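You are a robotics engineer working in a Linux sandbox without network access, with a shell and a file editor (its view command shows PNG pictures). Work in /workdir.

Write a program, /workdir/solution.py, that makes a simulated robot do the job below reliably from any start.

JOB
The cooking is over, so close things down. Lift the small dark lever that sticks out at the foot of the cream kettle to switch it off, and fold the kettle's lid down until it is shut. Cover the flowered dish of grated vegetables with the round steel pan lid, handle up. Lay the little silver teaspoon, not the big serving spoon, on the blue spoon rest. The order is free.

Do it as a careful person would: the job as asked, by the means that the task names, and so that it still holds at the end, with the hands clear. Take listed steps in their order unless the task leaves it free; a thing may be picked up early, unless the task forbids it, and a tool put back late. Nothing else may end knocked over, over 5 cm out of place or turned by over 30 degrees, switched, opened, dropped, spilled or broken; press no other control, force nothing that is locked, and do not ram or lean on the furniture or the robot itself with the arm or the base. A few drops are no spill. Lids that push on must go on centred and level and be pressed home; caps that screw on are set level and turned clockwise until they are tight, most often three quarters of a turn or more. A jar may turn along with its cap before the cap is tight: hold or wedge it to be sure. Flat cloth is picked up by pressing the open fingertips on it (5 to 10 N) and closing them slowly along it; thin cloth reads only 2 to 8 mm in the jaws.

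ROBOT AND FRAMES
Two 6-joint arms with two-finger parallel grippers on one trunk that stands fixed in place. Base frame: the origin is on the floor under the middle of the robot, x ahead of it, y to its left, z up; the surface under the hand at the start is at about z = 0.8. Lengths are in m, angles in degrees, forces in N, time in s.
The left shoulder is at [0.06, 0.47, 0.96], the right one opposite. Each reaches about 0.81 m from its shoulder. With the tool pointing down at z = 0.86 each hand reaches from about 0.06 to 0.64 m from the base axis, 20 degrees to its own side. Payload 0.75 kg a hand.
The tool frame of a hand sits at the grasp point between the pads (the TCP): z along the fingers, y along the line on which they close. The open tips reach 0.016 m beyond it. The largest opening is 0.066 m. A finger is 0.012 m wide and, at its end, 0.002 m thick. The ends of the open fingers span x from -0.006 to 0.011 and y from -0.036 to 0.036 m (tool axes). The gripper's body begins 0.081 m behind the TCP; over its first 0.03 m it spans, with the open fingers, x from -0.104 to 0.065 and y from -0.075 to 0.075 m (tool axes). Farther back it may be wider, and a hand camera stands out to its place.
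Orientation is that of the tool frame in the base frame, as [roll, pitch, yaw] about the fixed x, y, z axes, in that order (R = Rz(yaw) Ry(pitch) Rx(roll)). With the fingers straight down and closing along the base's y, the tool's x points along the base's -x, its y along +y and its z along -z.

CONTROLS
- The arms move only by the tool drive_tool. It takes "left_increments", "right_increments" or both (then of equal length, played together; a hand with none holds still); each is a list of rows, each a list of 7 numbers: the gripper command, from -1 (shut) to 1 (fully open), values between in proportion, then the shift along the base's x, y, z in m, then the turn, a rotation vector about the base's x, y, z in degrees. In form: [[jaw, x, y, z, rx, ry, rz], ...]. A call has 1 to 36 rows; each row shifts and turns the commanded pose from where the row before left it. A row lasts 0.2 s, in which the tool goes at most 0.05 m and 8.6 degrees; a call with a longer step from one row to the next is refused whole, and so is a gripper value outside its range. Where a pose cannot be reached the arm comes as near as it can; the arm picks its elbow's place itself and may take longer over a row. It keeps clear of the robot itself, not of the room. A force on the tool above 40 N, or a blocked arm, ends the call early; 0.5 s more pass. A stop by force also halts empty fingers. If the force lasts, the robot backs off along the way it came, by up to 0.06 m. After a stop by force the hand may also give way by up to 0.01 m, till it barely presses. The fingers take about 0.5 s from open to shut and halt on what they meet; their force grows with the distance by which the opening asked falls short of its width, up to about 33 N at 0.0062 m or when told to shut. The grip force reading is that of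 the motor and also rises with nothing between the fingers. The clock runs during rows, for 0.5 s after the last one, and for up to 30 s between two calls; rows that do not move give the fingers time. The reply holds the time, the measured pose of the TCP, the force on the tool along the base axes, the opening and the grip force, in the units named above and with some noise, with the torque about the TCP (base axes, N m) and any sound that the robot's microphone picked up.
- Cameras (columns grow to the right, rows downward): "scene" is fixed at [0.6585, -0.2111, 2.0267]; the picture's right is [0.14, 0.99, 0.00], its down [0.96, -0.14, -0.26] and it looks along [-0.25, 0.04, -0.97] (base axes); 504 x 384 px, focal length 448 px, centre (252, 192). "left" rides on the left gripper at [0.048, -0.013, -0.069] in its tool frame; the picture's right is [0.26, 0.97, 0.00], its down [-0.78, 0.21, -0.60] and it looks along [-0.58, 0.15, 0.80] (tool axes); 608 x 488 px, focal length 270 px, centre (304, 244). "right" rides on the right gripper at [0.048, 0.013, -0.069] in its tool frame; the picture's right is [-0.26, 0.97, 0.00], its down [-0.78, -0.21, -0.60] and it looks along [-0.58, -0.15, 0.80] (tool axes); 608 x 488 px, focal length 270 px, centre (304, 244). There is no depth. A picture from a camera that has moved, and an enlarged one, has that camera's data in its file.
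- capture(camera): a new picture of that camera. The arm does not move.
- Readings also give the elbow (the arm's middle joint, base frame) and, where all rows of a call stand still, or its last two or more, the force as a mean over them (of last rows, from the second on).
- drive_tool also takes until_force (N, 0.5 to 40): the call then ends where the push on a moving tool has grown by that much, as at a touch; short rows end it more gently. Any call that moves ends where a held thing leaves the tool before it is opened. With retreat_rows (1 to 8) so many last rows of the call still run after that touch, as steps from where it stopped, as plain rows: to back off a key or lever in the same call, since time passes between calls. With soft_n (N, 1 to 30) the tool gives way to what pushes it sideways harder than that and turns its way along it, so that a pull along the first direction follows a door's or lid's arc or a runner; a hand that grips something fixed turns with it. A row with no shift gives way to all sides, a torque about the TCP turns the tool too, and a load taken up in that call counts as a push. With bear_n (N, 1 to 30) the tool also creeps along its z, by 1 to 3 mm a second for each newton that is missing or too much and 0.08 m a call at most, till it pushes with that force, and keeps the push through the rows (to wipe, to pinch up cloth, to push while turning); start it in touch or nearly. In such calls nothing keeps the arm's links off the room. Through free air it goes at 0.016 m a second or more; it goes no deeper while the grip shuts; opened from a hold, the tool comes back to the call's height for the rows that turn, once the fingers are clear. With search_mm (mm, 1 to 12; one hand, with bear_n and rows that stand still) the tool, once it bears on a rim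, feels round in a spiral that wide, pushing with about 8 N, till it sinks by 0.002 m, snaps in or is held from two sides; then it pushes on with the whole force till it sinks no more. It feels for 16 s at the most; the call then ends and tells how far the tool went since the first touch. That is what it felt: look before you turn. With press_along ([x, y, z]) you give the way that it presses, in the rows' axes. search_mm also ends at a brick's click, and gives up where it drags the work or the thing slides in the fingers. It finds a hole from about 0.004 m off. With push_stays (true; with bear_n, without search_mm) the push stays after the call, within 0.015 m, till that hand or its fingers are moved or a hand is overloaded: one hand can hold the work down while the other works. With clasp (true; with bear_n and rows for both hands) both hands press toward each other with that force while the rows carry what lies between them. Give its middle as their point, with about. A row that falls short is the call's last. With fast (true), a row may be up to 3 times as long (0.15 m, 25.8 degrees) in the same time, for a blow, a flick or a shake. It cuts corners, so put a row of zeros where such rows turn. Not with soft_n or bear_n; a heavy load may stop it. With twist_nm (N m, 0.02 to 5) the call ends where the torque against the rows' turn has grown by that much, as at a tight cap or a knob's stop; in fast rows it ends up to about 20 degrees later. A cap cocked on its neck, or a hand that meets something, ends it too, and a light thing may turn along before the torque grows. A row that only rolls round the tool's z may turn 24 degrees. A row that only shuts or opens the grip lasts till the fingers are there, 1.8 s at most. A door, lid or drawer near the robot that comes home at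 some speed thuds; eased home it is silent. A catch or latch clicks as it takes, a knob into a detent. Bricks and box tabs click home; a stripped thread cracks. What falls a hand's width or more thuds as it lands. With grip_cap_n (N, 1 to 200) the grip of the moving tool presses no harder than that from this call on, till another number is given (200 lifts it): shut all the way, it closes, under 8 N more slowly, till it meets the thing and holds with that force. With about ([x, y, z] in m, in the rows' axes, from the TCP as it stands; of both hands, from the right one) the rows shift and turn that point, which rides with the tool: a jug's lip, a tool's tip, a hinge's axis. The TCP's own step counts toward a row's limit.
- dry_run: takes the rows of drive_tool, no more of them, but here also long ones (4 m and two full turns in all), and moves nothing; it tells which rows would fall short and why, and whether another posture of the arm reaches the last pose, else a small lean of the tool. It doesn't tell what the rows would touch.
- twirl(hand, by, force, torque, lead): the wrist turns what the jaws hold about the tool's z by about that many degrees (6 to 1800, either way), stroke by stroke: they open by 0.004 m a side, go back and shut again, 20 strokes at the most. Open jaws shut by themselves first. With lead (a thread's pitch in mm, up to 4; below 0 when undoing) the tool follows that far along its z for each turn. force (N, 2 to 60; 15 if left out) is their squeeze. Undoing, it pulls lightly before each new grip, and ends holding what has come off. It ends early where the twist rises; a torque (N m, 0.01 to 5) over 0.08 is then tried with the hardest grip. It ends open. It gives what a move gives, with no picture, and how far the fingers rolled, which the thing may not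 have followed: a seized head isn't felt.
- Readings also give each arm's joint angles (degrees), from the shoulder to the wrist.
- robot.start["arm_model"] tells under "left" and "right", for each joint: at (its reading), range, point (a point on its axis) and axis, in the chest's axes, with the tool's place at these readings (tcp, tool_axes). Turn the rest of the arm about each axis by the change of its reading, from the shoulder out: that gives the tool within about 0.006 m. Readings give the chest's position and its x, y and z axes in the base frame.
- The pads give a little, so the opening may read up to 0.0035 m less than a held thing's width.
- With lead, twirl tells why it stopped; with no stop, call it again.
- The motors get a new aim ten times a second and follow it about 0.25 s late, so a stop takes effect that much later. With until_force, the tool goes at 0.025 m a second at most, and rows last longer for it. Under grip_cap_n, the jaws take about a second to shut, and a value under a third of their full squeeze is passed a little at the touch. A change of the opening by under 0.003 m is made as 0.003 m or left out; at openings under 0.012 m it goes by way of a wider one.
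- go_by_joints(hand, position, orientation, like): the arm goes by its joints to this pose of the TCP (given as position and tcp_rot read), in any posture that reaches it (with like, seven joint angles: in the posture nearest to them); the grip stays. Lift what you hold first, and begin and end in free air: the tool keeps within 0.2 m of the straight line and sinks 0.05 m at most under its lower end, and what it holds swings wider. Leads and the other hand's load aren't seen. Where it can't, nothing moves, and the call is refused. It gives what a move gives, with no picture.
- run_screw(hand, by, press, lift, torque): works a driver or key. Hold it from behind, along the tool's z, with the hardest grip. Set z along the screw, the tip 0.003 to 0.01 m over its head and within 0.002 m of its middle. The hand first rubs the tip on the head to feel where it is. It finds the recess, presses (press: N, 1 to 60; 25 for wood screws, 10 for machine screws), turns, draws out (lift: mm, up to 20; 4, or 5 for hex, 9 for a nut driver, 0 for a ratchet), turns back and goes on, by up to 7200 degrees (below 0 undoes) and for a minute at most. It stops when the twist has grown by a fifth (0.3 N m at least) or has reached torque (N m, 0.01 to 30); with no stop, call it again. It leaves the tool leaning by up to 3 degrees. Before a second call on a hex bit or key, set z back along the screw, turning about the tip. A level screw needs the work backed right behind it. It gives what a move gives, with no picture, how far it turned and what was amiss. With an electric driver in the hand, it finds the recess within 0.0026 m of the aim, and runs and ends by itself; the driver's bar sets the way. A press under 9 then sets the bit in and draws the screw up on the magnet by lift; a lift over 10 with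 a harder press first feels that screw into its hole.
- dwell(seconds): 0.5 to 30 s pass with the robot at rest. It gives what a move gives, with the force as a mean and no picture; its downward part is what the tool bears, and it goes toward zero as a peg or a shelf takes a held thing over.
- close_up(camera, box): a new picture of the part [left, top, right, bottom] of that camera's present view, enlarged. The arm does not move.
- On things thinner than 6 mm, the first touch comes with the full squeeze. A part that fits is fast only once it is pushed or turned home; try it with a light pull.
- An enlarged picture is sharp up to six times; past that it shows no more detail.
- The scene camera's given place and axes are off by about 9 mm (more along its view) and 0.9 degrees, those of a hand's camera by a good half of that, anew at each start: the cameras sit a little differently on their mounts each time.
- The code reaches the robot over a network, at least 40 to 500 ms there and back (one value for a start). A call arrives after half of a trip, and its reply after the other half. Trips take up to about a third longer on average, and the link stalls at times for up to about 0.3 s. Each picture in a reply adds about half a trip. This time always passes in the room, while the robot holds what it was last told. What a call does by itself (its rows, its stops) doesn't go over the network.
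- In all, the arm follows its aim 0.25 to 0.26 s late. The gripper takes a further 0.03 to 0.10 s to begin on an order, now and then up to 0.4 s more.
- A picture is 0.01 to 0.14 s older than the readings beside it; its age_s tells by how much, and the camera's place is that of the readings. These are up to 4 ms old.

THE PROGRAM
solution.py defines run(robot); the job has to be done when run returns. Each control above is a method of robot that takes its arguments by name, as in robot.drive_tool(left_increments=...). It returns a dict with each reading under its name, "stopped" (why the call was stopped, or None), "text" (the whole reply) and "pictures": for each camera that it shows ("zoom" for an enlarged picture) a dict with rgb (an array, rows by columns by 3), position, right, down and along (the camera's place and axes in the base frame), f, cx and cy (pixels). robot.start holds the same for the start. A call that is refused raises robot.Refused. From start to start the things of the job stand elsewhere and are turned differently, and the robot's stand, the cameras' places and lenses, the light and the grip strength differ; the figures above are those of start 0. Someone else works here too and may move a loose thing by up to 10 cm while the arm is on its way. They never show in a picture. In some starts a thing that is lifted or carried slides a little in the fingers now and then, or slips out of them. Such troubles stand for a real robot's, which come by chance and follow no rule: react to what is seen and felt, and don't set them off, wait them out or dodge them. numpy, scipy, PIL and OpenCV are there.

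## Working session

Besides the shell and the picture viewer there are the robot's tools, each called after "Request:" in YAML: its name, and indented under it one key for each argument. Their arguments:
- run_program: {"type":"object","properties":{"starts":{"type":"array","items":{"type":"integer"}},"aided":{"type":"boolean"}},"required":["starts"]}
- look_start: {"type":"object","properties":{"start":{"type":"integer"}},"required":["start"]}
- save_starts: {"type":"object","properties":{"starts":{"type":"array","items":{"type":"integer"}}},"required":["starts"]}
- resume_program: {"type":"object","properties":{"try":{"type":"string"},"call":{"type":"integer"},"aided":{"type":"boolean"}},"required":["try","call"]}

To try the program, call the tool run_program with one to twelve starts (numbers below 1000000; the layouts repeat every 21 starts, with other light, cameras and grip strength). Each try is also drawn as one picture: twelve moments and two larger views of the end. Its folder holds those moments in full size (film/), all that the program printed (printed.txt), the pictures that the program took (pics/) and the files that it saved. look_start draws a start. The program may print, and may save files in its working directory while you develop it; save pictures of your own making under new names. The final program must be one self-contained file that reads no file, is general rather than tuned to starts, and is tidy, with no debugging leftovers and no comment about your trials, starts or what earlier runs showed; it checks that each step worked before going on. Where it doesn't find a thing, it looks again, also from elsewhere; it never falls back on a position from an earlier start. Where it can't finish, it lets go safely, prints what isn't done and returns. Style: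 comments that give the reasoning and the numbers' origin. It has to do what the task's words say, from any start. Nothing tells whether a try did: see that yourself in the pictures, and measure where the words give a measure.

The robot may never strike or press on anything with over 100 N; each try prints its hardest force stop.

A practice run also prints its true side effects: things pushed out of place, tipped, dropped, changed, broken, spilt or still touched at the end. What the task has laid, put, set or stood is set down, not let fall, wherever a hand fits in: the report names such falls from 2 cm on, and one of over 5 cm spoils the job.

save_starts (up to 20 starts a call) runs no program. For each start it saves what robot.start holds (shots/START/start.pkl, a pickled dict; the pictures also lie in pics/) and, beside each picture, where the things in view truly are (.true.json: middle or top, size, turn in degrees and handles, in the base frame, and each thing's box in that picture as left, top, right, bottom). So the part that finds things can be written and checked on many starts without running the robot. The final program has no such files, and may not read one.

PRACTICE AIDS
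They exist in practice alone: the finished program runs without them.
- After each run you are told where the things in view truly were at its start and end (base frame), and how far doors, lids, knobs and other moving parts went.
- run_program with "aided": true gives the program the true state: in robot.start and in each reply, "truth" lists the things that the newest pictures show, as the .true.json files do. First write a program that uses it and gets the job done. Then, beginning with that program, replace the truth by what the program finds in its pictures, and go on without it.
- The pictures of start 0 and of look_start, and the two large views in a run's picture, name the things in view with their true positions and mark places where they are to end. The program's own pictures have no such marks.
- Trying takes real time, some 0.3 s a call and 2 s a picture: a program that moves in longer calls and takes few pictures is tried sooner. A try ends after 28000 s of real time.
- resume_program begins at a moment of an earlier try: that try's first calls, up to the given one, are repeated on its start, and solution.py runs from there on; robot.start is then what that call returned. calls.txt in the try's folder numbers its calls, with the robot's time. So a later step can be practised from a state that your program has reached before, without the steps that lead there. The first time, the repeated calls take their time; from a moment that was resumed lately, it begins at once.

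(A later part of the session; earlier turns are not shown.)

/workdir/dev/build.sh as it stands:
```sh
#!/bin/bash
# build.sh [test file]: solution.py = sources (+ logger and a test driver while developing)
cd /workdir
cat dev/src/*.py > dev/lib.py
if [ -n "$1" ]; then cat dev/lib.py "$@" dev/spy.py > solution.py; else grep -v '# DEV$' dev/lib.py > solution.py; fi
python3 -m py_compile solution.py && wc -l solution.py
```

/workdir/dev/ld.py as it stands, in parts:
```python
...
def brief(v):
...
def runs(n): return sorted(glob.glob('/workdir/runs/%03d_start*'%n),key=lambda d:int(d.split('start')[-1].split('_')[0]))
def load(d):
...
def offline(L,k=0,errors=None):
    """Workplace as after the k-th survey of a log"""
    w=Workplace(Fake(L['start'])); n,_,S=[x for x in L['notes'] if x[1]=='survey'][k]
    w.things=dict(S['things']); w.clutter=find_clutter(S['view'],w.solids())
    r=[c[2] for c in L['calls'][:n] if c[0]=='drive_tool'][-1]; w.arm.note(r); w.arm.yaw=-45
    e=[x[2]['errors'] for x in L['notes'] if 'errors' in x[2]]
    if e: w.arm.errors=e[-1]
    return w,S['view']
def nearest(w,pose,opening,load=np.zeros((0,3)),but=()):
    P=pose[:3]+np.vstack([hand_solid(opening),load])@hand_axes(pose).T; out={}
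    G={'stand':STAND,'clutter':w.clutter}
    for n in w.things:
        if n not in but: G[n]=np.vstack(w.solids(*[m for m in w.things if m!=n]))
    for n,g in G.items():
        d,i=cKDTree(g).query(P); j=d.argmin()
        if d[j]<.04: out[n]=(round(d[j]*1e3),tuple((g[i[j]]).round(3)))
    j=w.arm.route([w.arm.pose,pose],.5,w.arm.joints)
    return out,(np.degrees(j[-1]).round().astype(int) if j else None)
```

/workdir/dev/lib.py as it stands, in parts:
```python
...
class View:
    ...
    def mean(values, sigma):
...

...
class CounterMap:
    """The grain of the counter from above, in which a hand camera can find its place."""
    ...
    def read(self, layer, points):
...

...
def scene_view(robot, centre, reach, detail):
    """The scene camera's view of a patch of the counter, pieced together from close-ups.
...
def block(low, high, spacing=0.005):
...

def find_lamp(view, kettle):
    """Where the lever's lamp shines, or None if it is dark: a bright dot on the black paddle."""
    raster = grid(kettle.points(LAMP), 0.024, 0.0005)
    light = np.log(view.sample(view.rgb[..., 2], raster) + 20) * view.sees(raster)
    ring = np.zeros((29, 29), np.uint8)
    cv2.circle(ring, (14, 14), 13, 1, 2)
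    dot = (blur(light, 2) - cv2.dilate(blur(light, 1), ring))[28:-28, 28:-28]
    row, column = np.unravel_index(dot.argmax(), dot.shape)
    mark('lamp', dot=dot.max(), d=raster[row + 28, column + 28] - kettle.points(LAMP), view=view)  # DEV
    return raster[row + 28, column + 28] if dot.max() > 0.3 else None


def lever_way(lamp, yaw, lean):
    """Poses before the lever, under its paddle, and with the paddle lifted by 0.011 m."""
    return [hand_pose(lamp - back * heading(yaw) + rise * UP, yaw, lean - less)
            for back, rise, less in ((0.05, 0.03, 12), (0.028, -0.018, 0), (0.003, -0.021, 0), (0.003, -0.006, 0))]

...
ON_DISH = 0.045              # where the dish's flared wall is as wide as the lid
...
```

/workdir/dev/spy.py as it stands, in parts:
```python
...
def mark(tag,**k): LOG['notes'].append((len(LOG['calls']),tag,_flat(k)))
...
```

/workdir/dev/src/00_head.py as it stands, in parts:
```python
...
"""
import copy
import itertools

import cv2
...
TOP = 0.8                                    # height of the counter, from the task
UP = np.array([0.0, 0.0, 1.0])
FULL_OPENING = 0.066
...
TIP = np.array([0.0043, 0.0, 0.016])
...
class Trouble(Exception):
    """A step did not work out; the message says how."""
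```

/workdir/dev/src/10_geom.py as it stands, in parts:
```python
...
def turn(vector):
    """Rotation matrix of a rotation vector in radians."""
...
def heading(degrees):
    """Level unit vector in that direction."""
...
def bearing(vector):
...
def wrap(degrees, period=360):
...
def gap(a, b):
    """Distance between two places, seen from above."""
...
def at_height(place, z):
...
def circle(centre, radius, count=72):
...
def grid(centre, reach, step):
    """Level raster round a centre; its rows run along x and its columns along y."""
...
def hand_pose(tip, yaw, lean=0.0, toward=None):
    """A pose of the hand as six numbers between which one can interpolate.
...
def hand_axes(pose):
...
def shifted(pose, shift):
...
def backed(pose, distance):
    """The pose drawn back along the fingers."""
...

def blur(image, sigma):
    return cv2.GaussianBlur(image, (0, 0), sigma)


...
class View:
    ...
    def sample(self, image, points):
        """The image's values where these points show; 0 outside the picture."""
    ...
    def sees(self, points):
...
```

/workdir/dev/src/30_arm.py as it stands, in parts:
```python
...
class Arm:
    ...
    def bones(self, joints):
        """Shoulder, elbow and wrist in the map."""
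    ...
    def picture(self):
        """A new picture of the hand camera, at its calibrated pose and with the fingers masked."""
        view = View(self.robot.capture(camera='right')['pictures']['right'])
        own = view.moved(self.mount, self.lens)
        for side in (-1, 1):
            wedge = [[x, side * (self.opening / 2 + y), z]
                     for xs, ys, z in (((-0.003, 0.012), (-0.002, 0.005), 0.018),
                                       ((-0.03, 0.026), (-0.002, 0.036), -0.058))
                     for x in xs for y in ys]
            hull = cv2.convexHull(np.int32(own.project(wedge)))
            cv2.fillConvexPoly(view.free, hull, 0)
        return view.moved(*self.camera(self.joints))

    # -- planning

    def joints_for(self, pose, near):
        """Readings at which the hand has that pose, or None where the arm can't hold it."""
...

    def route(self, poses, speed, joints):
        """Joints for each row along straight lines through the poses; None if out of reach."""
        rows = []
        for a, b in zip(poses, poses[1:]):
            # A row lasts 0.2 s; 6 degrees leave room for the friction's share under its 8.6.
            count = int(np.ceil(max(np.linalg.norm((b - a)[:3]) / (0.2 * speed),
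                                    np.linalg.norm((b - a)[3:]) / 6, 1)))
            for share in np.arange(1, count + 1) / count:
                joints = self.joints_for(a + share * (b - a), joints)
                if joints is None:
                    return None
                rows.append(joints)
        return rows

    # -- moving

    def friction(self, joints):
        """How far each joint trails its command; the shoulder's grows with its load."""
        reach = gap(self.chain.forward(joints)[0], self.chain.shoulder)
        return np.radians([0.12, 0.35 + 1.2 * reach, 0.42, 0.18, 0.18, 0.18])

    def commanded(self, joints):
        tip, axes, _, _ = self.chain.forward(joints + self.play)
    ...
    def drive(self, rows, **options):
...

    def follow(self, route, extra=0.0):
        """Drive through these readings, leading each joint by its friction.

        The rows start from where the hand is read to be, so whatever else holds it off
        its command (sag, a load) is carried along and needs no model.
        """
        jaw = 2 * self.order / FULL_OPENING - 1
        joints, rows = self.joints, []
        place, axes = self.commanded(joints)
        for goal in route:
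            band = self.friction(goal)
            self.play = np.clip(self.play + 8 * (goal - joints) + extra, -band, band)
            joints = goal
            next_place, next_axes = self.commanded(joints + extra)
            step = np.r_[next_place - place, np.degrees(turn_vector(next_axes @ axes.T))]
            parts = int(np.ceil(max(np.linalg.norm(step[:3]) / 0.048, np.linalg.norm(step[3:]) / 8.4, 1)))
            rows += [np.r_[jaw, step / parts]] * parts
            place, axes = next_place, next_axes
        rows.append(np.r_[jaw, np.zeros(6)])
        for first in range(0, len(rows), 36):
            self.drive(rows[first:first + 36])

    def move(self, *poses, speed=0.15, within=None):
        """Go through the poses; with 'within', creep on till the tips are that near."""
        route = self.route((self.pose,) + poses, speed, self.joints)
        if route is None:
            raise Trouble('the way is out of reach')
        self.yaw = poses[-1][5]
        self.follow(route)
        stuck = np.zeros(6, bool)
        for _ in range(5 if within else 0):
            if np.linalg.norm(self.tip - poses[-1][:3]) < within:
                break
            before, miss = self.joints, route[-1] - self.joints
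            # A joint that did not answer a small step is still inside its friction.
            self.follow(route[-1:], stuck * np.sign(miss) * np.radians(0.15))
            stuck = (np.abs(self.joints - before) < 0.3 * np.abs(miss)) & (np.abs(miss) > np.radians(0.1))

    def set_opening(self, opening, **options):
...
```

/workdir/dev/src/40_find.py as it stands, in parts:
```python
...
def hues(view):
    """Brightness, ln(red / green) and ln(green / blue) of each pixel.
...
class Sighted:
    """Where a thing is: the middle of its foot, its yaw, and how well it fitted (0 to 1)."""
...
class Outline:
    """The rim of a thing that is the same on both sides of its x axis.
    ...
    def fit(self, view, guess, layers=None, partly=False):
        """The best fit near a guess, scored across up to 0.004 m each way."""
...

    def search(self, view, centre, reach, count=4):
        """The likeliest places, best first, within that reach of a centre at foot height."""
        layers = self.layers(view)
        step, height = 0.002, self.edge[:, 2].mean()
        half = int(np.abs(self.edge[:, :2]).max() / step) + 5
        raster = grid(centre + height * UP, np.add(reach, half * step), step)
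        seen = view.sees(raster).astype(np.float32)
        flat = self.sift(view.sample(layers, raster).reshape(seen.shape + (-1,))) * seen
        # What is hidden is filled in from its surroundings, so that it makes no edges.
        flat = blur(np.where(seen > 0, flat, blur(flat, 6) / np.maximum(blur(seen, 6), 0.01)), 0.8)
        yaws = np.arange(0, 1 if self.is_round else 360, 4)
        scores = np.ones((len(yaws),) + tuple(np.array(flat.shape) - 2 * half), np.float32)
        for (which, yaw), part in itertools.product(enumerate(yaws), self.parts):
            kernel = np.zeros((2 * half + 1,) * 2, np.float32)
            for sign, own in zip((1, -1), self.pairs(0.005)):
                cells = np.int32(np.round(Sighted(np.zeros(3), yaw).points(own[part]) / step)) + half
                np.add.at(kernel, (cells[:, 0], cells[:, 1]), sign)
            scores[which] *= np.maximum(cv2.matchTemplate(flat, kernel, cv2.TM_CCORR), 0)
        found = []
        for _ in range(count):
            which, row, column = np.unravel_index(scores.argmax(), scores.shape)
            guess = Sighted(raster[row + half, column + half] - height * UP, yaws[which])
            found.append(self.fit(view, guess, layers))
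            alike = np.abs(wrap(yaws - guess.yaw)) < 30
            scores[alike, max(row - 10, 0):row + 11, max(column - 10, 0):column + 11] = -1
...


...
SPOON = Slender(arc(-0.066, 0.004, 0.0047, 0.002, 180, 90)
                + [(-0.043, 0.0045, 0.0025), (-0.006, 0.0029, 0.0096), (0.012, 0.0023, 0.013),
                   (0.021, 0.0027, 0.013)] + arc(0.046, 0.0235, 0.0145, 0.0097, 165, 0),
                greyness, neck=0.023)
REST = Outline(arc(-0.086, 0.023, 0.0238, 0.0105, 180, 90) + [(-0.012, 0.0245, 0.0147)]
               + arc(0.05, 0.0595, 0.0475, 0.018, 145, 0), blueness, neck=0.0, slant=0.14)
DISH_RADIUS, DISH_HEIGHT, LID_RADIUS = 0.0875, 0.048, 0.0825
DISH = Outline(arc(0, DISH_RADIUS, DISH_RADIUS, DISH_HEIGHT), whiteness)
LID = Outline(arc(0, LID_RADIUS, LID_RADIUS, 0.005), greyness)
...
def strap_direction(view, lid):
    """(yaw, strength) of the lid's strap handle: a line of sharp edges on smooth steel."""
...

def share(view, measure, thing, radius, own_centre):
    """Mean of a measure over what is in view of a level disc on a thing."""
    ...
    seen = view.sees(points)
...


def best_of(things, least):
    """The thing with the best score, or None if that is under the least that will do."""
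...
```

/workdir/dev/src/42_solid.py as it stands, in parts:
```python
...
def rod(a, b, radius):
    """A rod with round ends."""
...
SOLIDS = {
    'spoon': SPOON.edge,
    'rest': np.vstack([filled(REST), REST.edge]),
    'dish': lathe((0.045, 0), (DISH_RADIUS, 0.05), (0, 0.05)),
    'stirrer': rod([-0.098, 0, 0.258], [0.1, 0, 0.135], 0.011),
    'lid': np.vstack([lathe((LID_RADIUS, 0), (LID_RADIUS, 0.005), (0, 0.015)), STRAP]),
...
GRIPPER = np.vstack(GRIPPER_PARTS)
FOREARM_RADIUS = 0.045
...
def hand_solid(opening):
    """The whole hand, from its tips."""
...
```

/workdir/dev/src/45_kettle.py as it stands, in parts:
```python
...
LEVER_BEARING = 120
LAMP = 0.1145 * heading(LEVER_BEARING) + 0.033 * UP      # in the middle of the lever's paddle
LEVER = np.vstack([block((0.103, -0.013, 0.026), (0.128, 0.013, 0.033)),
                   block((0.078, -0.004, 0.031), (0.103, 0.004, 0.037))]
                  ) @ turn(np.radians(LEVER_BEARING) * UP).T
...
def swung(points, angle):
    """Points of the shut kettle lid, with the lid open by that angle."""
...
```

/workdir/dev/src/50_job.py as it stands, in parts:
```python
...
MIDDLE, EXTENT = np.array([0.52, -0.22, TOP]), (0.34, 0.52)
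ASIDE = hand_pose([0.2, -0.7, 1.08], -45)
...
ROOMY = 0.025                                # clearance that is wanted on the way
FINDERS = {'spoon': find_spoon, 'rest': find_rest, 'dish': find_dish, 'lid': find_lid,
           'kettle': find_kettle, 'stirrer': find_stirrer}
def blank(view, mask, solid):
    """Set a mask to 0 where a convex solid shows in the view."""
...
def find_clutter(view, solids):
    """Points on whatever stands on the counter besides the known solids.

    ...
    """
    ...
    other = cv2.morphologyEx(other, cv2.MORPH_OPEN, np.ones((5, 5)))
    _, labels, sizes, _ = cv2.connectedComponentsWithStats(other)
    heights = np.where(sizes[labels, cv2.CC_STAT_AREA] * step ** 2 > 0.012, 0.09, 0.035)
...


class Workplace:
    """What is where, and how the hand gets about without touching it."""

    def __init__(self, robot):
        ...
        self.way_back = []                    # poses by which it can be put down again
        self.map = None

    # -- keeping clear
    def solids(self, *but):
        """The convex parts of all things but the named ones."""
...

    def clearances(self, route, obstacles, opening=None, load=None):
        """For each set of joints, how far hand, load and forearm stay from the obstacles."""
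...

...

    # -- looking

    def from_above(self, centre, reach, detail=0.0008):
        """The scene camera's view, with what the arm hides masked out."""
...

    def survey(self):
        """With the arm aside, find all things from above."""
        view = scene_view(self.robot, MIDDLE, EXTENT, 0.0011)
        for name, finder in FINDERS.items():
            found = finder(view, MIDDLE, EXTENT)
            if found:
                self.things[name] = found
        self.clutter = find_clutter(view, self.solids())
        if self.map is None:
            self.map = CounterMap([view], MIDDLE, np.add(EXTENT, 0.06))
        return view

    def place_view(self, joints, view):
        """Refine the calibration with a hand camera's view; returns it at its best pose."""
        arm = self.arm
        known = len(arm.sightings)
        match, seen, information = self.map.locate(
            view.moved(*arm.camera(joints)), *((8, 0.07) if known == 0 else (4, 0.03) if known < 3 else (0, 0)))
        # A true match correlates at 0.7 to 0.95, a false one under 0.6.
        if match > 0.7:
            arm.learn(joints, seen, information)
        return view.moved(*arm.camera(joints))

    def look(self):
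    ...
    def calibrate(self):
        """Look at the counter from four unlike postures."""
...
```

```bash
cd /workdir && python3 - <<'E'
p='/workdir/dev/src/00_head.py'; s=open(p).read()
s=s.replace("import copy\n","import copy\nimport functools\n")
open(p,'w').write(s)

p='/workdir/dev/src/10_geom.py'; s=open(p).read()
s=s.replace('''def blur(image''','''def between(poses, speed):
    """A pose for each row of 0.2 s along straight lines through the poses."""
    rows = []
    for a, b in zip(poses, poses[1:]):
        # 6 degrees leave room for the friction's share under a row's 8.6.
        count = np.ceil(max(np.linalg.norm((b - a)[:3]) / (0.2 * speed), np.linalg.norm((b - a)[3:]) / 6, 1))
        rows += list(np.linspace(a, b, int(count) + 1)[1:])
    return np.array(rows)


def blur(image''')
open(p,'w').write(s)

p='/workdir/dev/src/30_arm.py'; s=open(p).read()
i=s.index('    def route('); j=s.index('    # -- moving')
s=s[:i]+'''    def route(self, poses, joints=None):
        """Joints for each of a series of poses, or None if one is out of reach."""
        if joints is None:
            # Start from a middling posture: turned to the place, elbow up, hand down.
            way = bearing(poses[0][:3] - self.chain.shoulder)
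            joints = np.radians([way, 20, 90, 0, 70, way - poses[0][5]])
        route = []
        for pose in poses:
            joints = self.joints_for(pose, joints)
            if joints is None:
                return None
            route.append(joints)
        return route

'''+s[j:]
s=s.replace("route = self.route((self.pose,) + poses, speed, self.joints)","route = self.route(between((self.pose,) + poses, speed), self.joints)")
s=s.replace('''    def follow(self, route, extra=0.0):''','''    def follow(self, route, extra=0.0, patience=2):''')
s=s.replace('''        for first in range(0, len(rows), 36):
            self.drive(rows[first:first + 36])
''','''        try:
            for first in range(0, len(rows), 36):
                self.drive(rows[first:first + 36])
        except Trouble as trouble:
            # With the elbow nearly straight, the joints' friction alone can read as 40 N.
            if not patience or 'force' not in str(trouble) or self.joints[2] > np.radians(70):
                raise
            reached = np.argmin(np.abs(route - self.joints).max(1))
            self.follow(route[reached:], patience=patience - 1)
''')
open(p,'w').write(s)

p='/workdir/dev/src/40_find.py'; s=open(p).read()
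s=s.replace("def search(self, view, centre, reach, count=4):","def search(self, view, centre, reach, count=4, partly=False):")
s=s.replace("found.append(self.fit(view, guess, layers))","found.append(self.fit(view, guess, layers, partly))")
s=s.replace('''def share(view''','''def find_grooves(view, centre, reach):
    """The lid by the two dark grooves near its rim, which show on any ground.

    The lid scores 0.24 or more, the open dish 0.06.
    """
    light = np.log(view.rgb.max(-1) + 15)
    rings = np.array([circle(0.005 * UP, 0.0735 + off, 60) for off in (-0.0042, -0.002, 0, 0.002, 0.0042)])
    lids = [Sighted(place, 0, size) for place in grid(centre, reach, 0.001).reshape(-1, 3)
            for size in (0.985, 1, 1.015)]
    for lid in lids:
        points = lid.place + lid.size * rings
        seen, tones = view.sees(points).all(0), view.sample(light, points)
        depths = np.tanh((np.minimum(tones[:-2:2], tones[2::2]) - tones[1::2]) / 0.1).mean(0)
        lid.score = np.sum(np.maximum(depths, -0.25) * seen) / max(seen.sum(), 20)
    return best_of(lids, 0.15)


def share(view''')
open(p,'w').write(s)

p='/workdir/dev/src/42_solid.py'; s=open(p).read()
s=s.replace("    'stirrer': rod([-0.098, 0, 0.258], [0.1, 0, 0.135], 0.011),","    'stirrer': rod([-0.098, 0, 0.258], [0.1, 0, 0.135], 0.015),")
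open(p,'w').write(s)

p='/workdir/dev/src/45_kettle.py'; s=open(p).read()
s=s.rstrip('\n')+'''


def find_lamp(view, kettle):
    """Where the lever's lamp shines, or None: a dot that is 90 or more brighter than all round it."""
    raster = grid(kettle.points(LAMP), 0.03, 0.0005)
    light = view.sample(view.rgb[..., 2], raster) * view.sees(raster)
    ring = cv2.circle(np.zeros((41, 41), np.uint8), (20, 20), 18, 1, 2)
    dot = (blur(light, 2.5) - cv2.dilate(blur(light, 1), ring))[24:-24, 24:-24]
    mark('lamp', dot=dot.max(), view=view)  # DEV
    if dot.max() < 50:
        return None
    return raster[24:-24, 24:-24][dot > 0.7 * dot.max()].mean(0)


'''
open(p,'w').write(s)

p='/workdir/dev/src/50_job.py'; s=open(p).read()
i=s.index("    _, labels, sizes, _ = cv2.conn"); j=s.index('class Workplace:')
s=s[:i]+'''    count, labels = cv2.connectedComponents(other)
    warm, heights = view.sample(hues(view)[1], raster), np.zeros(other.shape)
    for label in range(1, count):
        blob = np.uint8(labels == label)
        wider = cv2.dilate(blob, np.ones((5, 5))) > 0
        # Glare also greys the wood, but it fades out gently, where a thing has an edge.
        if np.percentile(warm[wider & (blob == 0)], 75) - np.median(warm[blob > 0]) > 0.2:
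            if blob.sum() * step ** 2 < 0.012:
                heights[blob > 0] = 0.035
            else:
                heights[cv2.dilate(blob, np.ones((9, 9))) > 0] = 0.09        # knobs stand out by 0.02 m
    return np.vstack([raster[heights >= z] + (z - 0.01) * UP for z in (0.005, 0.02, 0.035, 0.055, 0.075, 0.09)])


def roomiest(options, rooms, enough, least=0.003):
    """The first option with enough room, else the roomiest; rooms(option) yields its clearances."""
    best = None
    for option in options:
        found = enough
        for room in rooms(option):
            found = min(found, room)
            if found <= least:
                break
        else:
            best, least = option, found
            if least >= enough:
                break
    if best is None:
        raise Trouble('the hand finds no room')
    mark('room', room=float(least))  # DEV
    return best


'''+s[j:]
i=s.index("    def clearances("); j=s.index('    # -- looking')
s=s[:i]+'''    def room(self, poses, obstacles, ends=(), opening=None, load=None):
        """How far hand, load and forearm stay from the obstacles on a way; -1 if out of reach.

        Close to 'ends', poses at which a way has to begin or end, it can't be much roomier
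        than they are; that is not held against it.
        """
        arm, rows = self.arm, between([poses[0], *poses], 0.075)
        route = arm.route(rows)
        if route is None:
            return -1.0
        solid = np.vstack([hand_solid(arm.opening if opening is None else opening),
                           self.load if load is None else load])
        least = 0.04
        for pose, joints in zip(rows, route):
            axes = hand_axes(pose)
            room = min(obstacles.query(pose[:3] + solid @ axes.T, distance_upper_bound=0.04)[0].min(),
                       obstacles.query(np.linspace(*arm.bones(joints)[1:], 8))[0].min() - FOREARM_RADIUS,
                       # The counter's height is known twice as well as the obstacles' places.
                       2 * ((GRIPPER - TIP) @ axes[2] + pose[2] - TOP).min(),
                       # An elbow that is bent by less than 60 degrees is short of room too.
                       (np.degrees(joints[2]) - 35) / 1000)
            if all(room < there - 0.004 + 0.2 * np.linalg.norm((pose - end) * ([1] * 3 + [0.002] * 3))
                   for end, there in ends):
                least = min(least, room)
        return least

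    def way(self, start, goal, obstacles, **hand):
        """The shortest way between two poses that is roomy, else the roomiest."""
        ends = [(pose, self.room([pose], obstacles, **hand)) for pose in (start, goal)]
        if ends[1][1] == -1:
            raise Trouble('the place is out of reach')
        # It may leave either end upward, toward the shoulder or away from it.
        stops = [shifted(pose, rise * UP + inward * heading(bearing(self.arm.chain.shoulder - pose[:3])))
                 for pose in (start, goal) for rise in (0, 0.025, 0.08, 0.2) for inward in (0, 0.08, 0.16, -0.06)]
        last = len(stops) // 2

        @functools.lru_cache(None)
        def leg(a, b):
            return self.room([stops[a], stops[b]], obstacles, ends, **hand)

        def length(pair):
            # Heights count threefold: what slips from the fingers should not fall far.
            places = np.array([stops[i][:3] for i in (0, *pair, last)]) * [1, 1, 3]
            return np.linalg.norm(np.diff(places, axis=0), axis=1).sum()

        pairs = sorted(itertools.product(range(last), range(last, 2 * last)), key=length)
        a, b = roomiest(pairs, lambda p: itertools.starmap(leg, ((0, p[0]), (p[1], last), p)), ROOMY, 0.006)
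        return [stops[i] for i in dict.fromkeys((a, b, last)) if i]

    def travel(self, goal, but=(), speed=0.15, within=None):
        self.arm.move(*self.way(self.arm.pose, goal, self.obstacles(*but)), speed=speed, within=within)

'''+s[j:]
i=s.index("    def survey("); j=s.index('    def place_view')
s=s[:i]+'''    def survey(self):
        """With the arm aside, find all things from above."""
        view = self.view = scene_view(self.robot, MIDDLE, EXTENT, 0.0011)
        self.missing = set()
        for name, finder in FINDERS.items():
            found = finder(view, MIDDLE, EXTENT)
            if found:
                self.things[name] = found
            else:
                self.missing.add(name)
        if 'dish' in self.missing and 'dish' in self.things:
            dish = DISH.search(view, self.things['dish'].place, 0.11, 2)[0]
            lid = find_grooves(view, dish.place + ON_DISH * UP, 0.03)
            if lid:
                lid.yaw = strap_direction(view, lid)[0]
                self.things.update(dish=dish, lid=lid)
                self.missing -= {'dish', 'lid'}
        self.clutter = find_clutter(view, self.solids('stirrer'))
        if self.map is None:
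            self.map = CounterMap([view], MIDDLE, np.add(EXTENT, 0.06))
        mark('survey', view=view, things=copy.deepcopy(self.things), missing=self.missing, errors=self.arm.errors)  # DEV

'''+s[j:]
s=s.replace('''        self.map = None
''','''        self.map = self.view = None
        self.missing = set()
        self.lever_lifted = False
''')
s=s.replace('''        return view

    def survey''','''        if len(self.load):
            blank(view, view.free, tip + self.load @ axes.T)
        return view

    def survey''') if 0 else s
open(p,'w').write(s)
p='/workdir/dev/src/40_find.py'; s=open(p).read()
s=s.replace("DISH = Outline(","ON_DISH = 0.045              # the lid's foot, where the dish's flared wall is as wide as it\nDISH = Outline(")
open(p,'w').write(s)
E
cat > dev/src/60_steps.py <<'E'
# ---------------------------------------------------------------- picking up and setting down

def held(name, grip):
    """A thing's solid as seen from the tips, in the tool's axes."""
    return (SOLIDS[name] - grip[:3]) @ hand_axes(grip)


def pick_up(place, name, outline, grip, opening):
    """Come down on a thing, looking at each stage whether it is still there, and grip it."""
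    arm, thing = place.arm, place.things[name]
    arm.set_opening(opening)
    place.travel(backed(thing.pose(grip), 0.05), within=0.003)
    for distance in (0.02, 0.0, None):
        view = place.look()
        seen = outline.fit(view, thing, partly=True)
        mark('pick', name=name, score=seen.score, d=seen.place - thing.place, yaw=seen.yaw - thing.yaw, tip=arm.tip, view=view)  # DEV
        # A thing fits with 0.65 or more where it lies, bare counter with 0.1.
        if seen.score < 0.35 or gap(seen.place, thing.place) > 0.015:
            raise Trouble('the %s is no longer where it was' % name)
        if distance is not None:
            thing = place.things[name] = Sighted(seen.place, seen.yaw)
            arm.move(backed(thing.pose(grip), distance), speed=0.05, within=0.002)
    arm.set_opening(0.0)
    mark('grip', name=name, opening=arm.opening, tip=arm.tip - thing.pose(grip)[:3])  # DEV
    check_hold(place, name)
    place.load, place.way_back = held(name, grip), [arm.pose]


def check_hold(place, name):
    # Empty jaws read 0; the spoon's handle and the lid's strap read 0.005.
    if place.arm.opening < 0.001:
        raise Trouble('the %s is not in the hand' % name)


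def set_down(place, seat, opening):
    """Lower the load to a pose and let go.  No creeping here: it would press ever harder."""
    arm = place.arm
    arm.move(seat, speed=0.03)
    if arm.tip[2] > seat[2] + 0.005:
        arm.move(seat)
    mark('down', view=arm.picture(), tip=arm.tip - seat[:3], force=arm.reply['right_contact_force'])  # DEV
    arm.set_opening(opening)
    place.load, place.way_back = np.zeros((0, 3)), []
    arm.move(backed(arm.pose, 0.045), speed=0.06)


# ---------------------------------------------------------------- the teaspoon

SPOON_OPENING = 0.03
SPOON_CARRY = 0.042          # of its foot over the counter: the rest's rim is 0.028 m high
IN_REST = np.array([0.01, -0.003, 0.011])       # its foot on the rest's floor


def spoon_plans(spoon, rest):
    """(grip, seat) pairs, the plainest first: bowl in bowl, and with an upright hand.

    The grip is near the spoon's balance, where its handle arches 0.009 m off the counter.
    """
    leans = [(0, 0)] + [(lean, way) for lean in (12, 24, 35) for way in (0, 180)]
    leans += [(lean, way) for lean in (12, 24) for way in (90, 270, 45, 135, 225, 315)]
    for reverse, (lean, way) in itertools.product((0, 180), leans):
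        tip = [-0.005, 0, spoon.place[2] - TOP + 0.003 + 0.005 * np.sin(np.radians(lean))]
        pairs = [(yaw, wrap(rest.yaw + reverse - spoon.yaw) + more)
                 for yaw in wrap(spoon.yaw, 180) + np.array([-180, 0, 180]) for more in (-360, 0, 360)]
        for yaw, swing in sorted(pairs, key=lambda p: max(abs(p[0] - 45), abs(p[0] + p[1] - 20))):
            if abs(yaw - 45) < 170 and abs(yaw + swing - 20) < 170:
                yield (hand_pose(tip, yaw - spoon.yaw, lean, way),
                       Sighted(rest.points(IN_REST), spoon.yaw + swing))


def lay_spoon(place):
    arm, spoon, rest = place.arm, place.things['spoon'], place.things['rest']
    obstacles = place.obstacles('spoon'), place.obstacles('spoon', 'rest')

    def rooms(plan):
        for thing, others in zip((spoon, plan[1]), obstacles):
            pose = thing.pose(plan[0])
            yield place.room([backed(pose, 0.05), pose, shifted(pose, SPOON_CARRY * UP)],
                             others, opening=SPOON_OPENING)

    grip, seat = roomiest(spoon_plans(spoon, rest), rooms, 0.015)
    mark('plan', grip=grip, seat=seat)  # DEV
    pick_up(place, 'spoon', SPOON, grip, SPOON_OPENING)
    raised = shifted(arm.pose, SPOON_CARRY * UP)
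    place.way_back.insert(0, raised)
    arm.move(raised, speed=0.06)
    check_hold(place, 'spoon')
    mark('lifted', view=arm.picture())  # DEV
    place.travel(shifted(seat.pose(grip), (SPOON_CARRY - IN_REST[2]) * UP), but=['spoon'], speed=0.1, within=0.002)
    check_hold(place, 'spoon')
    view = place.look()
    seen = REST.fit(view, rest, partly=True)
    mark('rest', score=seen.score, d=seen.place - rest.place, yaw=seen.yaw - rest.yaw, view=view)  # DEV
    if seen.score < 0.5 or gap(seen.place, rest.place) > 0.02:
        raise Trouble('the rest is no longer where it was')
    set_down(place, seat.pose(grip), 0.018)


def spoon_laid(place):
    """The spoon's outline lies within the rest's."""
    if place.missing & {'spoon', 'rest'}:
        return False
    rim = cv2.convexHull(np.float32(place.things['rest'].points(REST.edge)[:, :2]))
    return all(cv2.pointPolygonTest(rim, (x, y), True) > -0.005
               for x, y, _ in place.things['spoon'].points(SPOON.edge))


# ---------------------------------------------------------------- the kettle's lever and lid

LEVER_OPENING = 0.012        # both tips fit under the paddle


def lever_way(lamp, yaw, lean):
    """Poses before the lever, near it, under its paddle, and with the paddle lifted.

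    The paddle ends 0.0135 m before the lamp and rises by 0.013 m.  The tips go only
    0.005 m under it: any deeper, the fingers' sloping backs would push the kettle.
    """
    return [hand_pose(lamp - back * heading(yaw) + rise * UP, yaw, lean - less)
            for back, rise, less in ((0.05, 0.03, 12), (0.03, -0.021, 0), (0.0085, -0.021, 0), (0.0075, -0.005, 0))]


def lift_lever(place):
    arm, kettle = place.arm, place.things['kettle']
    lamp, others = find_lamp(place.view, kettle), place.obstacles('kettle')
    lamp = kettle.points(LAMP) if lamp is None else lamp
    ahead = wrap(kettle.yaw + LEVER_BEARING - 180)
    yaw, lean = roomiest(((ahead + off, lean) for lean in (50, 42) for off in (0, -12, 12, -25, 25)),
                         lambda way: [place.room(lever_way(lamp, *way), others, opening=LEVER_OPENING)], 0.015)
    mark('plan', yaw=yaw, lean=lean, lamp=lamp - kettle.points(LAMP))  # DEV
    arm.set_opening(FULL_OPENING)
    place.travel(lever_way(lamp, yaw, lean)[0], within=0.003)
    view = place.look()
    seen = find_lamp(view, kettle)
    if seen is not None:
        # The view from above tells best how far off the lamp is, this one its side and height.
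        ray = seen - view.place
        seen = view.place + ray * gap(lamp, view.place) / gap(seen, view.place)
        mark('seen', d=seen - lamp)  # DEV
        lamp = seen
    elif place.lever_lifted:
        return
    before, near, under, lifted = lever_way(lamp, yaw, lean)
    arm.set_opening(LEVER_OPENING)
    arm.move(near, speed=0.06, within=0.0015)
    arm.move(under, speed=0.03)
    mark('under', tip=(arm.tip - lamp) @ turn(np.radians(yaw) * UP))  # DEV
    for _ in range(3):
        arm.move(lifted, speed=0.02)
        mark('up', tip=(arm.tip - lamp) @ turn(np.radians(yaw) * UP), heard=arm.reply.get('heard'))  # DEV
        if 'click' in str(arm.reply.get('heard')):
            break
    arm.move(shifted(arm.pose, -0.03 * heading(yaw) - 0.002 * UP), before, speed=0.06)
    arm.set_opening(FULL_OPENING)
    if find_lamp(place.look(), kettle) is not None:
        raise Trouble('the lamp still shines')
    place.lever_lifted = True


def lever_off(place):
    return place.lever_lifted and find_lamp(place.view, place.things['kettle']) is None


def flap_way(kettle, yaw, lean):
    """The tips' way behind the lid as it folds down: beside its knob, which would catch them."""
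    def at(angle, off):
        return Sighted(kettle.place, wrap(kettle.yaw)).pose(
            hand_pose(swung(np.array([0.012, 0.032, 0.223 + off]), angle), yaw, lean))

    angles = np.linspace(kettle.open_by, 0, 7)
    return [at(angles[0], 0.04)] + [at(angle, 0) for angle in angles] + [at(0, 0.04)]


def fold_flap(place):
    arm, kettle, others = place.arm, place.things['kettle'], place.obstacles('kettle')
    hand = roomiest(itertools.product((-20, -35, 0), (45, 55, 62, 70)),
                    lambda hand: [place.room(flap_way(kettle, *hand), others, opening=0.004)], ROOMY)
    mark('plan', hand=hand)  # DEV
    way = flap_way(kettle, *hand)
    arm.set_opening(0.004)
    place.travel(way[0], within=0.003)
    arm.move(*way[1:-1], speed=0.05)
    mark('pressed', tip=arm.tip - way[-2][:3], heard=arm.reply.get('heard'))  # DEV
    arm.move(way[-1], speed=0.06)
    kettle.open_by = 0


def flap_shut(place):
    return 'kettle' not in place.missing and place.things['kettle'].open_by == 0


# ---------------------------------------------------------------- the pan lid

LID_OPENING = 0.045
LID_CARRY = 0.07             # of its rim over the counter: the dish is 0.05 m high


def lid_grips(lid, shoulder):
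    """Grips on the middle of the strap, over the lid's balance, leaning along the strap."""
    outward = bearing(lid.place - shoulder)
    yaw = outward + wrap(lid.yaw - outward, 180) - lid.yaw
    askew = wrap(outward - lid.yaw - yaw)
    for way, lean in itertools.product(yaw + np.array([0, 10, askew / 2, askew]), (38, 45, 30, 52, 20, 0)):
        fingers_way = hand_axes(hand_pose(UP, yaw, lean, way))[:, 2]
        yield hand_pose(0.031 * UP + 0.011 * fingers_way, yaw, lean, way)


def lid_lifts(lid, grip):
    """Ways to lift the lid: it first slides out from under what may hang over it."""
    start = shifted(lid.pose(grip), 0.003 * UP)
    for distance in (0, 0.02, 0.035, 0.05, 0.07, 0.09):
        for way in range(0, 360, 20) if distance else [0]:
            slid = shifted(start, distance * heading(way))
            yield [slid, shifted(slid, (TOP + LID_CARRY - 0.003 - lid.place[2]) * UP)]


def cover_dish(place):
    arm, lid, dish = place.arm, place.things['lid'], place.things['dish']
    others, but_dish = place.obstacles('lid'), place.obstacles('lid', 'dish')
    grip = roomiest(lid_grips(lid, arm.chain.shoulder), lambda grip: [place.room(
        [backed(lid.pose(grip), 0.05), lid.pose(grip)], others, opening=LID_OPENING)], 0.02)
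    hand = dict(opening=0.005, load=held('lid', grip))

    def over(centre, swing):
        return Sighted(at_height(centre, TOP + LID_CARRY), lid.yaw + swing).pose(grip)

    swing = roomiest(np.array([0, -20, 20, -40, 40]), lambda swing: [place.room(
        [over(dish.place, swing), shifted(over(dish.place, swing), (ON_DISH - LID_CARRY) * UP)],
        but_dish, opening=LID_OPENING)], 0.02)
    end = [(over(dish.place, swing), place.room([over(dish.place, swing)], others, **hand))]

    def rooms(lift):
        yield place.room(lift, others, **hand)
        yield place.room([lift[1], end[0][0]], but_dish, end, **hand)

    slid, raised = roomiest(lid_lifts(lid, grip), rooms, 0.015)
    mark('plan', grip=grip, swing=swing, slide=(slid - lid.pose(grip))[:3])  # DEV
    pick_up(place, 'lid', LID, grip, LID_OPENING)
    arm.move(shifted(arm.pose, 0.003 * UP), slid, speed=0.04)
    place.way_back = [raised, slid]
    arm.move(raised, speed=0.06)
    for _ in range(4):
        check_hold(place, 'lid')
        goal = over(dish.place, swing)
        arm.move(goal, speed=0.1, within=0.003)
        foot = arm.tip - goal[:3] + at_height(dish.place, TOP + LID_CARRY)
        view = place.from_above(dish.place + ON_DISH * UP, 0.17)
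        seen = find_grooves(view, foot, 0.025)
        slip = np.zeros(3) if seen is None else seen.place - foot
        mark('over', above=copy.deepcopy(view), view=arm.picture(), slip=slip, seen=seen, opening=arm.opening)  # DEV
        blank(view, view.free, circle(foot + slip + 0.005 * UP, LID_RADIUS + 0.004))
        found = DISH.search(view, dish.place, 0.11, 3, partly=True)[0]
        mark('dish', found=found, d=found.place - dish.place)  # DEV
        if found.score < 0.6 or gap(found.place, dish.place) < 0.01:
            break
        dish = place.things['dish'] = found
    else:
        raise Trouble('the dish does not stay put')
    check_hold(place, 'lid')
    if gap(slip, np.zeros(3)) > 0.003:
        arm.move(shifted(goal, -slip), speed=0.04, within=0.002)
    set_down(place, shifted(goal, (ON_DISH - LID_CARRY) * UP - slip), LID_OPENING)


def dish_covered(place):
    if place.missing & {'lid', 'dish'}:
        return False
    return gap(place.things['lid'].place, place.things['dish'].place) < 0.01


# ---------------------------------------------------------------- the whole job

# What is to hold at the end, its check, the step for it and the things that this needs.
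# The spoon goes first, as it may lie in the way to the lever.  The lever goes before the
# kettle's lid, as the shut kettle would come to the boil and switch itself off.
STEPS = (('the teaspoon on the rest', spoon_laid, lay_spoon, {'spoon', 'rest'}),
         ('the kettle switched off', lever_off, lift_lever, {'kettle'}),
         ("the kettle's lid shut", flap_shut, fold_flap, {'kettle'}),
         ('the dish covered', dish_covered, cover_dish, {'lid', 'dish'}))
TRIES = 6


def let_go(place):
    """After trouble: put back what is still held, and draw the hand away."""
    arm = place.arm
    if place.way_back and arm.opening > 0.001:
        place.travel(place.way_back[0], but=['spoon', 'lid'], speed=0.1)
        set_down(place, place.way_back[-1], SPOON_OPENING)
    else:
        place.load, place.way_back = np.zeros((0, 3)), []
        arm.move(backed(arm.pose, 0.04), speed=0.06)


def run(robot):
    place = Workplace(robot)
    place.arm.move(hand_pose([0.27, -0.45, 1.1], 0), ASIDE, speed=0.2)
    place.survey()
    place.calibrate()
    tries = dict.fromkeys((step[0] for step in STEPS), 0)
    while True:
        left = [step for step in STEPS if not step[1](place)]
        doable = [step for step in left if tries[step[0]] < TRIES]
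        if not doable:
            break
        aim, _, act, needs = doable[0]
        tries[aim] += 1
        mark('step', aim=aim)  # DEV
        try:
            if needs & place.missing:
                raise Trouble('not found: %s' % ', '.join(needs & place.missing))
            act(place)
        except Trouble as trouble:
            print('%s: %s' % (aim, str(trouble)[:90]))
            mark('trouble', t=str(trouble)[:90])  # DEV
            if place.arm.tip[2] < 1.06 or act is fold_flap:
                let_go(place)
        place.travel(ASIDE)
        place.survey()
    for step in left:
        print('Not done:', step[0])
E
: > dev/t_0.py; dev/build.sh dev/t_0.py
python3 - <<'E'
p='/workdir/dev/ld.py'; s=open(p).read()
s=s.replace("w.clutter=find_clutter(S['view'],w.solids())","w.clutter=find_clutter(S['view'],w.solids('stirrer')); w.view=S['view']")
s=s.replace("j=w.arm.route([w.arm.pose,pose],.5,w.arm.joints)","j=w.arm.route([pose])")
open(p,'w').write(s)
E
cat > tmp/v.py <<'E'
import sys; sys.path.insert(0,'/workdir/dev')
from ld import *
lib.mark=lambda t,**k:print('  ',t,brief(k),end='')
for v,K,s in pickle.load(open('tmp/lamp.pkl','rb')):
    p=find_lamp(v,K); print(s,None if p is None else ((p-K.points(LAMP))*1e3).round(1))
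class Stop(Exception): pass
def stop(*a,**k): raise Stop
for d in runs(11):
    L=load(d); w,v=offline(L,0); w.arm.set_opening=lambda *a:None; w.arm.move=stop
    print(d,len(w.clutter))
    for f in (lay_spoon,lift_lever,fold_flap,cover_dish):
        t=time.time()
        try: f(w)
        except Stop: print(' %.1fs'%(time.time()-t))
E
python3 tmp/v.py
```

```text
1616 solution.py
   lamp dot=149.60487on [ 5.   2.7 -0. ]
   lamp dot=135.0253on [ 8.3  2.2 -0. ]
   lamp dot=121.99584on [ 5.   2.5 -0. ]
   lamp dot=157.0828on [ 4.6  5.  -0. ]
   lamp dot=130.00006on [ 4.4  2.1 -0. ]
   lamp dot=141.32358on [ 3.5  2.3 -0. ]
   lamp dot=126.15562on [ 8.   1.9 -0. ]
   lamp dot=109.064224on [ 6.9  1.8 -0. ]
   lamp dot=126.27449on [ 4.7  5.2 -0. ]
   lamp dot=106.49958on [ 5.1  0.9 -0. ]
   lamp dot=148.41035on [ 4.3  2.5 -0. ]
   lamp dot=146.33829on [ 5.5  2.5 -0. ]
   lamp dot=129.43005on [ 4.3  2.6 -0. ]
   lamp dot=148.51996on [ 5.   5.4 -0. ]
   lamp dot=129.79778on [ 4.1  0.8 -0. ]
   lamp dot=129.80139on [ 4.   2.6 -0. ]
   lamp dot=113.29877on [ 5.8  1.  -0. ]
   lamp dot=129.72278on [ 5.2  1.5 -0. ]
   lamp dot=0.27317047off None
   lamp dot=125.58063h [ 4.2  2.  -0. ]
   lamp dot=0.30721283h None
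   lamp dot=-0.28472137off None
   lamp dot=0.49687958off None
   lamp dot=128.50476h [ 0.5 -1.  -0. ]
   lamp dot=3.8522797h None
/workdir/runs/011_start0 25431
   room room=0.015   plan grip=[-0.005,0.,0.003,0.,0.,-180.] seat=(0.349 -0.422 0.811 y283 s0.00)   room room=0.025 0.2s
   lamp dot=146.8547   room room=0.015   plan yaw=30.81 lean=50 lamp=[0.005,0.003,-0.]   room room=0.025 0.2s
   room room=0.025   plan hand=(-20, 45)   room room=0.025 0.2s
   room room=0.02   room room=0.02   room room=0.015   plan grip=[0.008,0.001,0.023,44.316,7.814,0.] swing=0 slide=[0.016,-0.089,0.003]   room room=0.025 3.1s
/workdir/runs/011_start4 22224
   room room=0.015   plan grip=[-0.005,0.,0.003,0.,0.,-180.] seat=(0.388 -0.358 0.811 y78 s0.00)   room room=0.025 0.2s
   lamp dot=123.39553   room room=0.015   plan yaw=32.47 lean=50 lamp=[0.006,0.005,-0.]   room room=0.025 0.1s
   room room=0.025   plan hand=(-20, 55)   room room=0.025 0.2s
   room room=0.01821   room room=0.02   room room=0.015   plan grip=[0.008,0.001,0.023,44.316,7.814,0.] swing=0 slide=[-0.012,-0.069,0.003]   room room=0.025 3.3s
/workdir/runs/011_start7 26214
   room room=0.015   plan grip=[-0.005,0.,0.003,0.,0.,0.] seat=(0.352 -0.347 0.811 y50 s0.00)   room room=0.025 0.2s
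   lamp dot=127.83251   room room=0.015   plan yaw=30.1 lean=50 lamp=[0.004,0.002,-0.]   room room=0.025 0.1s
   room room=0.025   plan hand=(-20, 62)   room room=0.025 0.2s
   room room=0.01951   room room=0.02   room room=0.015   plan grip=[0.008,0.001,0.023,44.316,7.814,0.] swing=0 slide=[-0.012,-0.069,0.003]   room room=0.025 2.6s
```

```bash
cd /workdir && python3 - <<'E'
p='/workdir/dev/src/45_kettle.py'; s=open(p).read()
s=s.replace("LAMP = 0.1145 *","LAMP = 0.109 *").replace("block((0.103, -0.013, 0.026), (0.128, 0.013, 0.033))","block((0.098, -0.013, 0.026), (0.124, 0.013, 0.033))").replace("(0.103, 0.004, 0.037)","(0.098, 0.004, 0.037)")
s=s.replace("a dot that is 90 or more brighter than all round it","it is 100 or more brighter than all round it")
open(p,'w').write(s)
p='/workdir/dev/src/60_steps.py'; s=open(p).read()
s=s.replace("ends 0.0135 m before","ends 0.0145 m before").replace("    0.005 m under it: any","    0.004 m under it: any")
s=s.replace("((0.05, 0.03, 12), (0.03, -0.021, 0), (0.0085, -0.021, 0), (0.0075, -0.005, 0))","((0.055, 0.03, 12), (0.03, -0.02, 0), (0.0105, -0.02, 0), (0.0095, -0.005, 0))")
open(p,'w').write(s)
E
dev/build.sh dev/t_0.py
```

```text
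1616 solution.py
```

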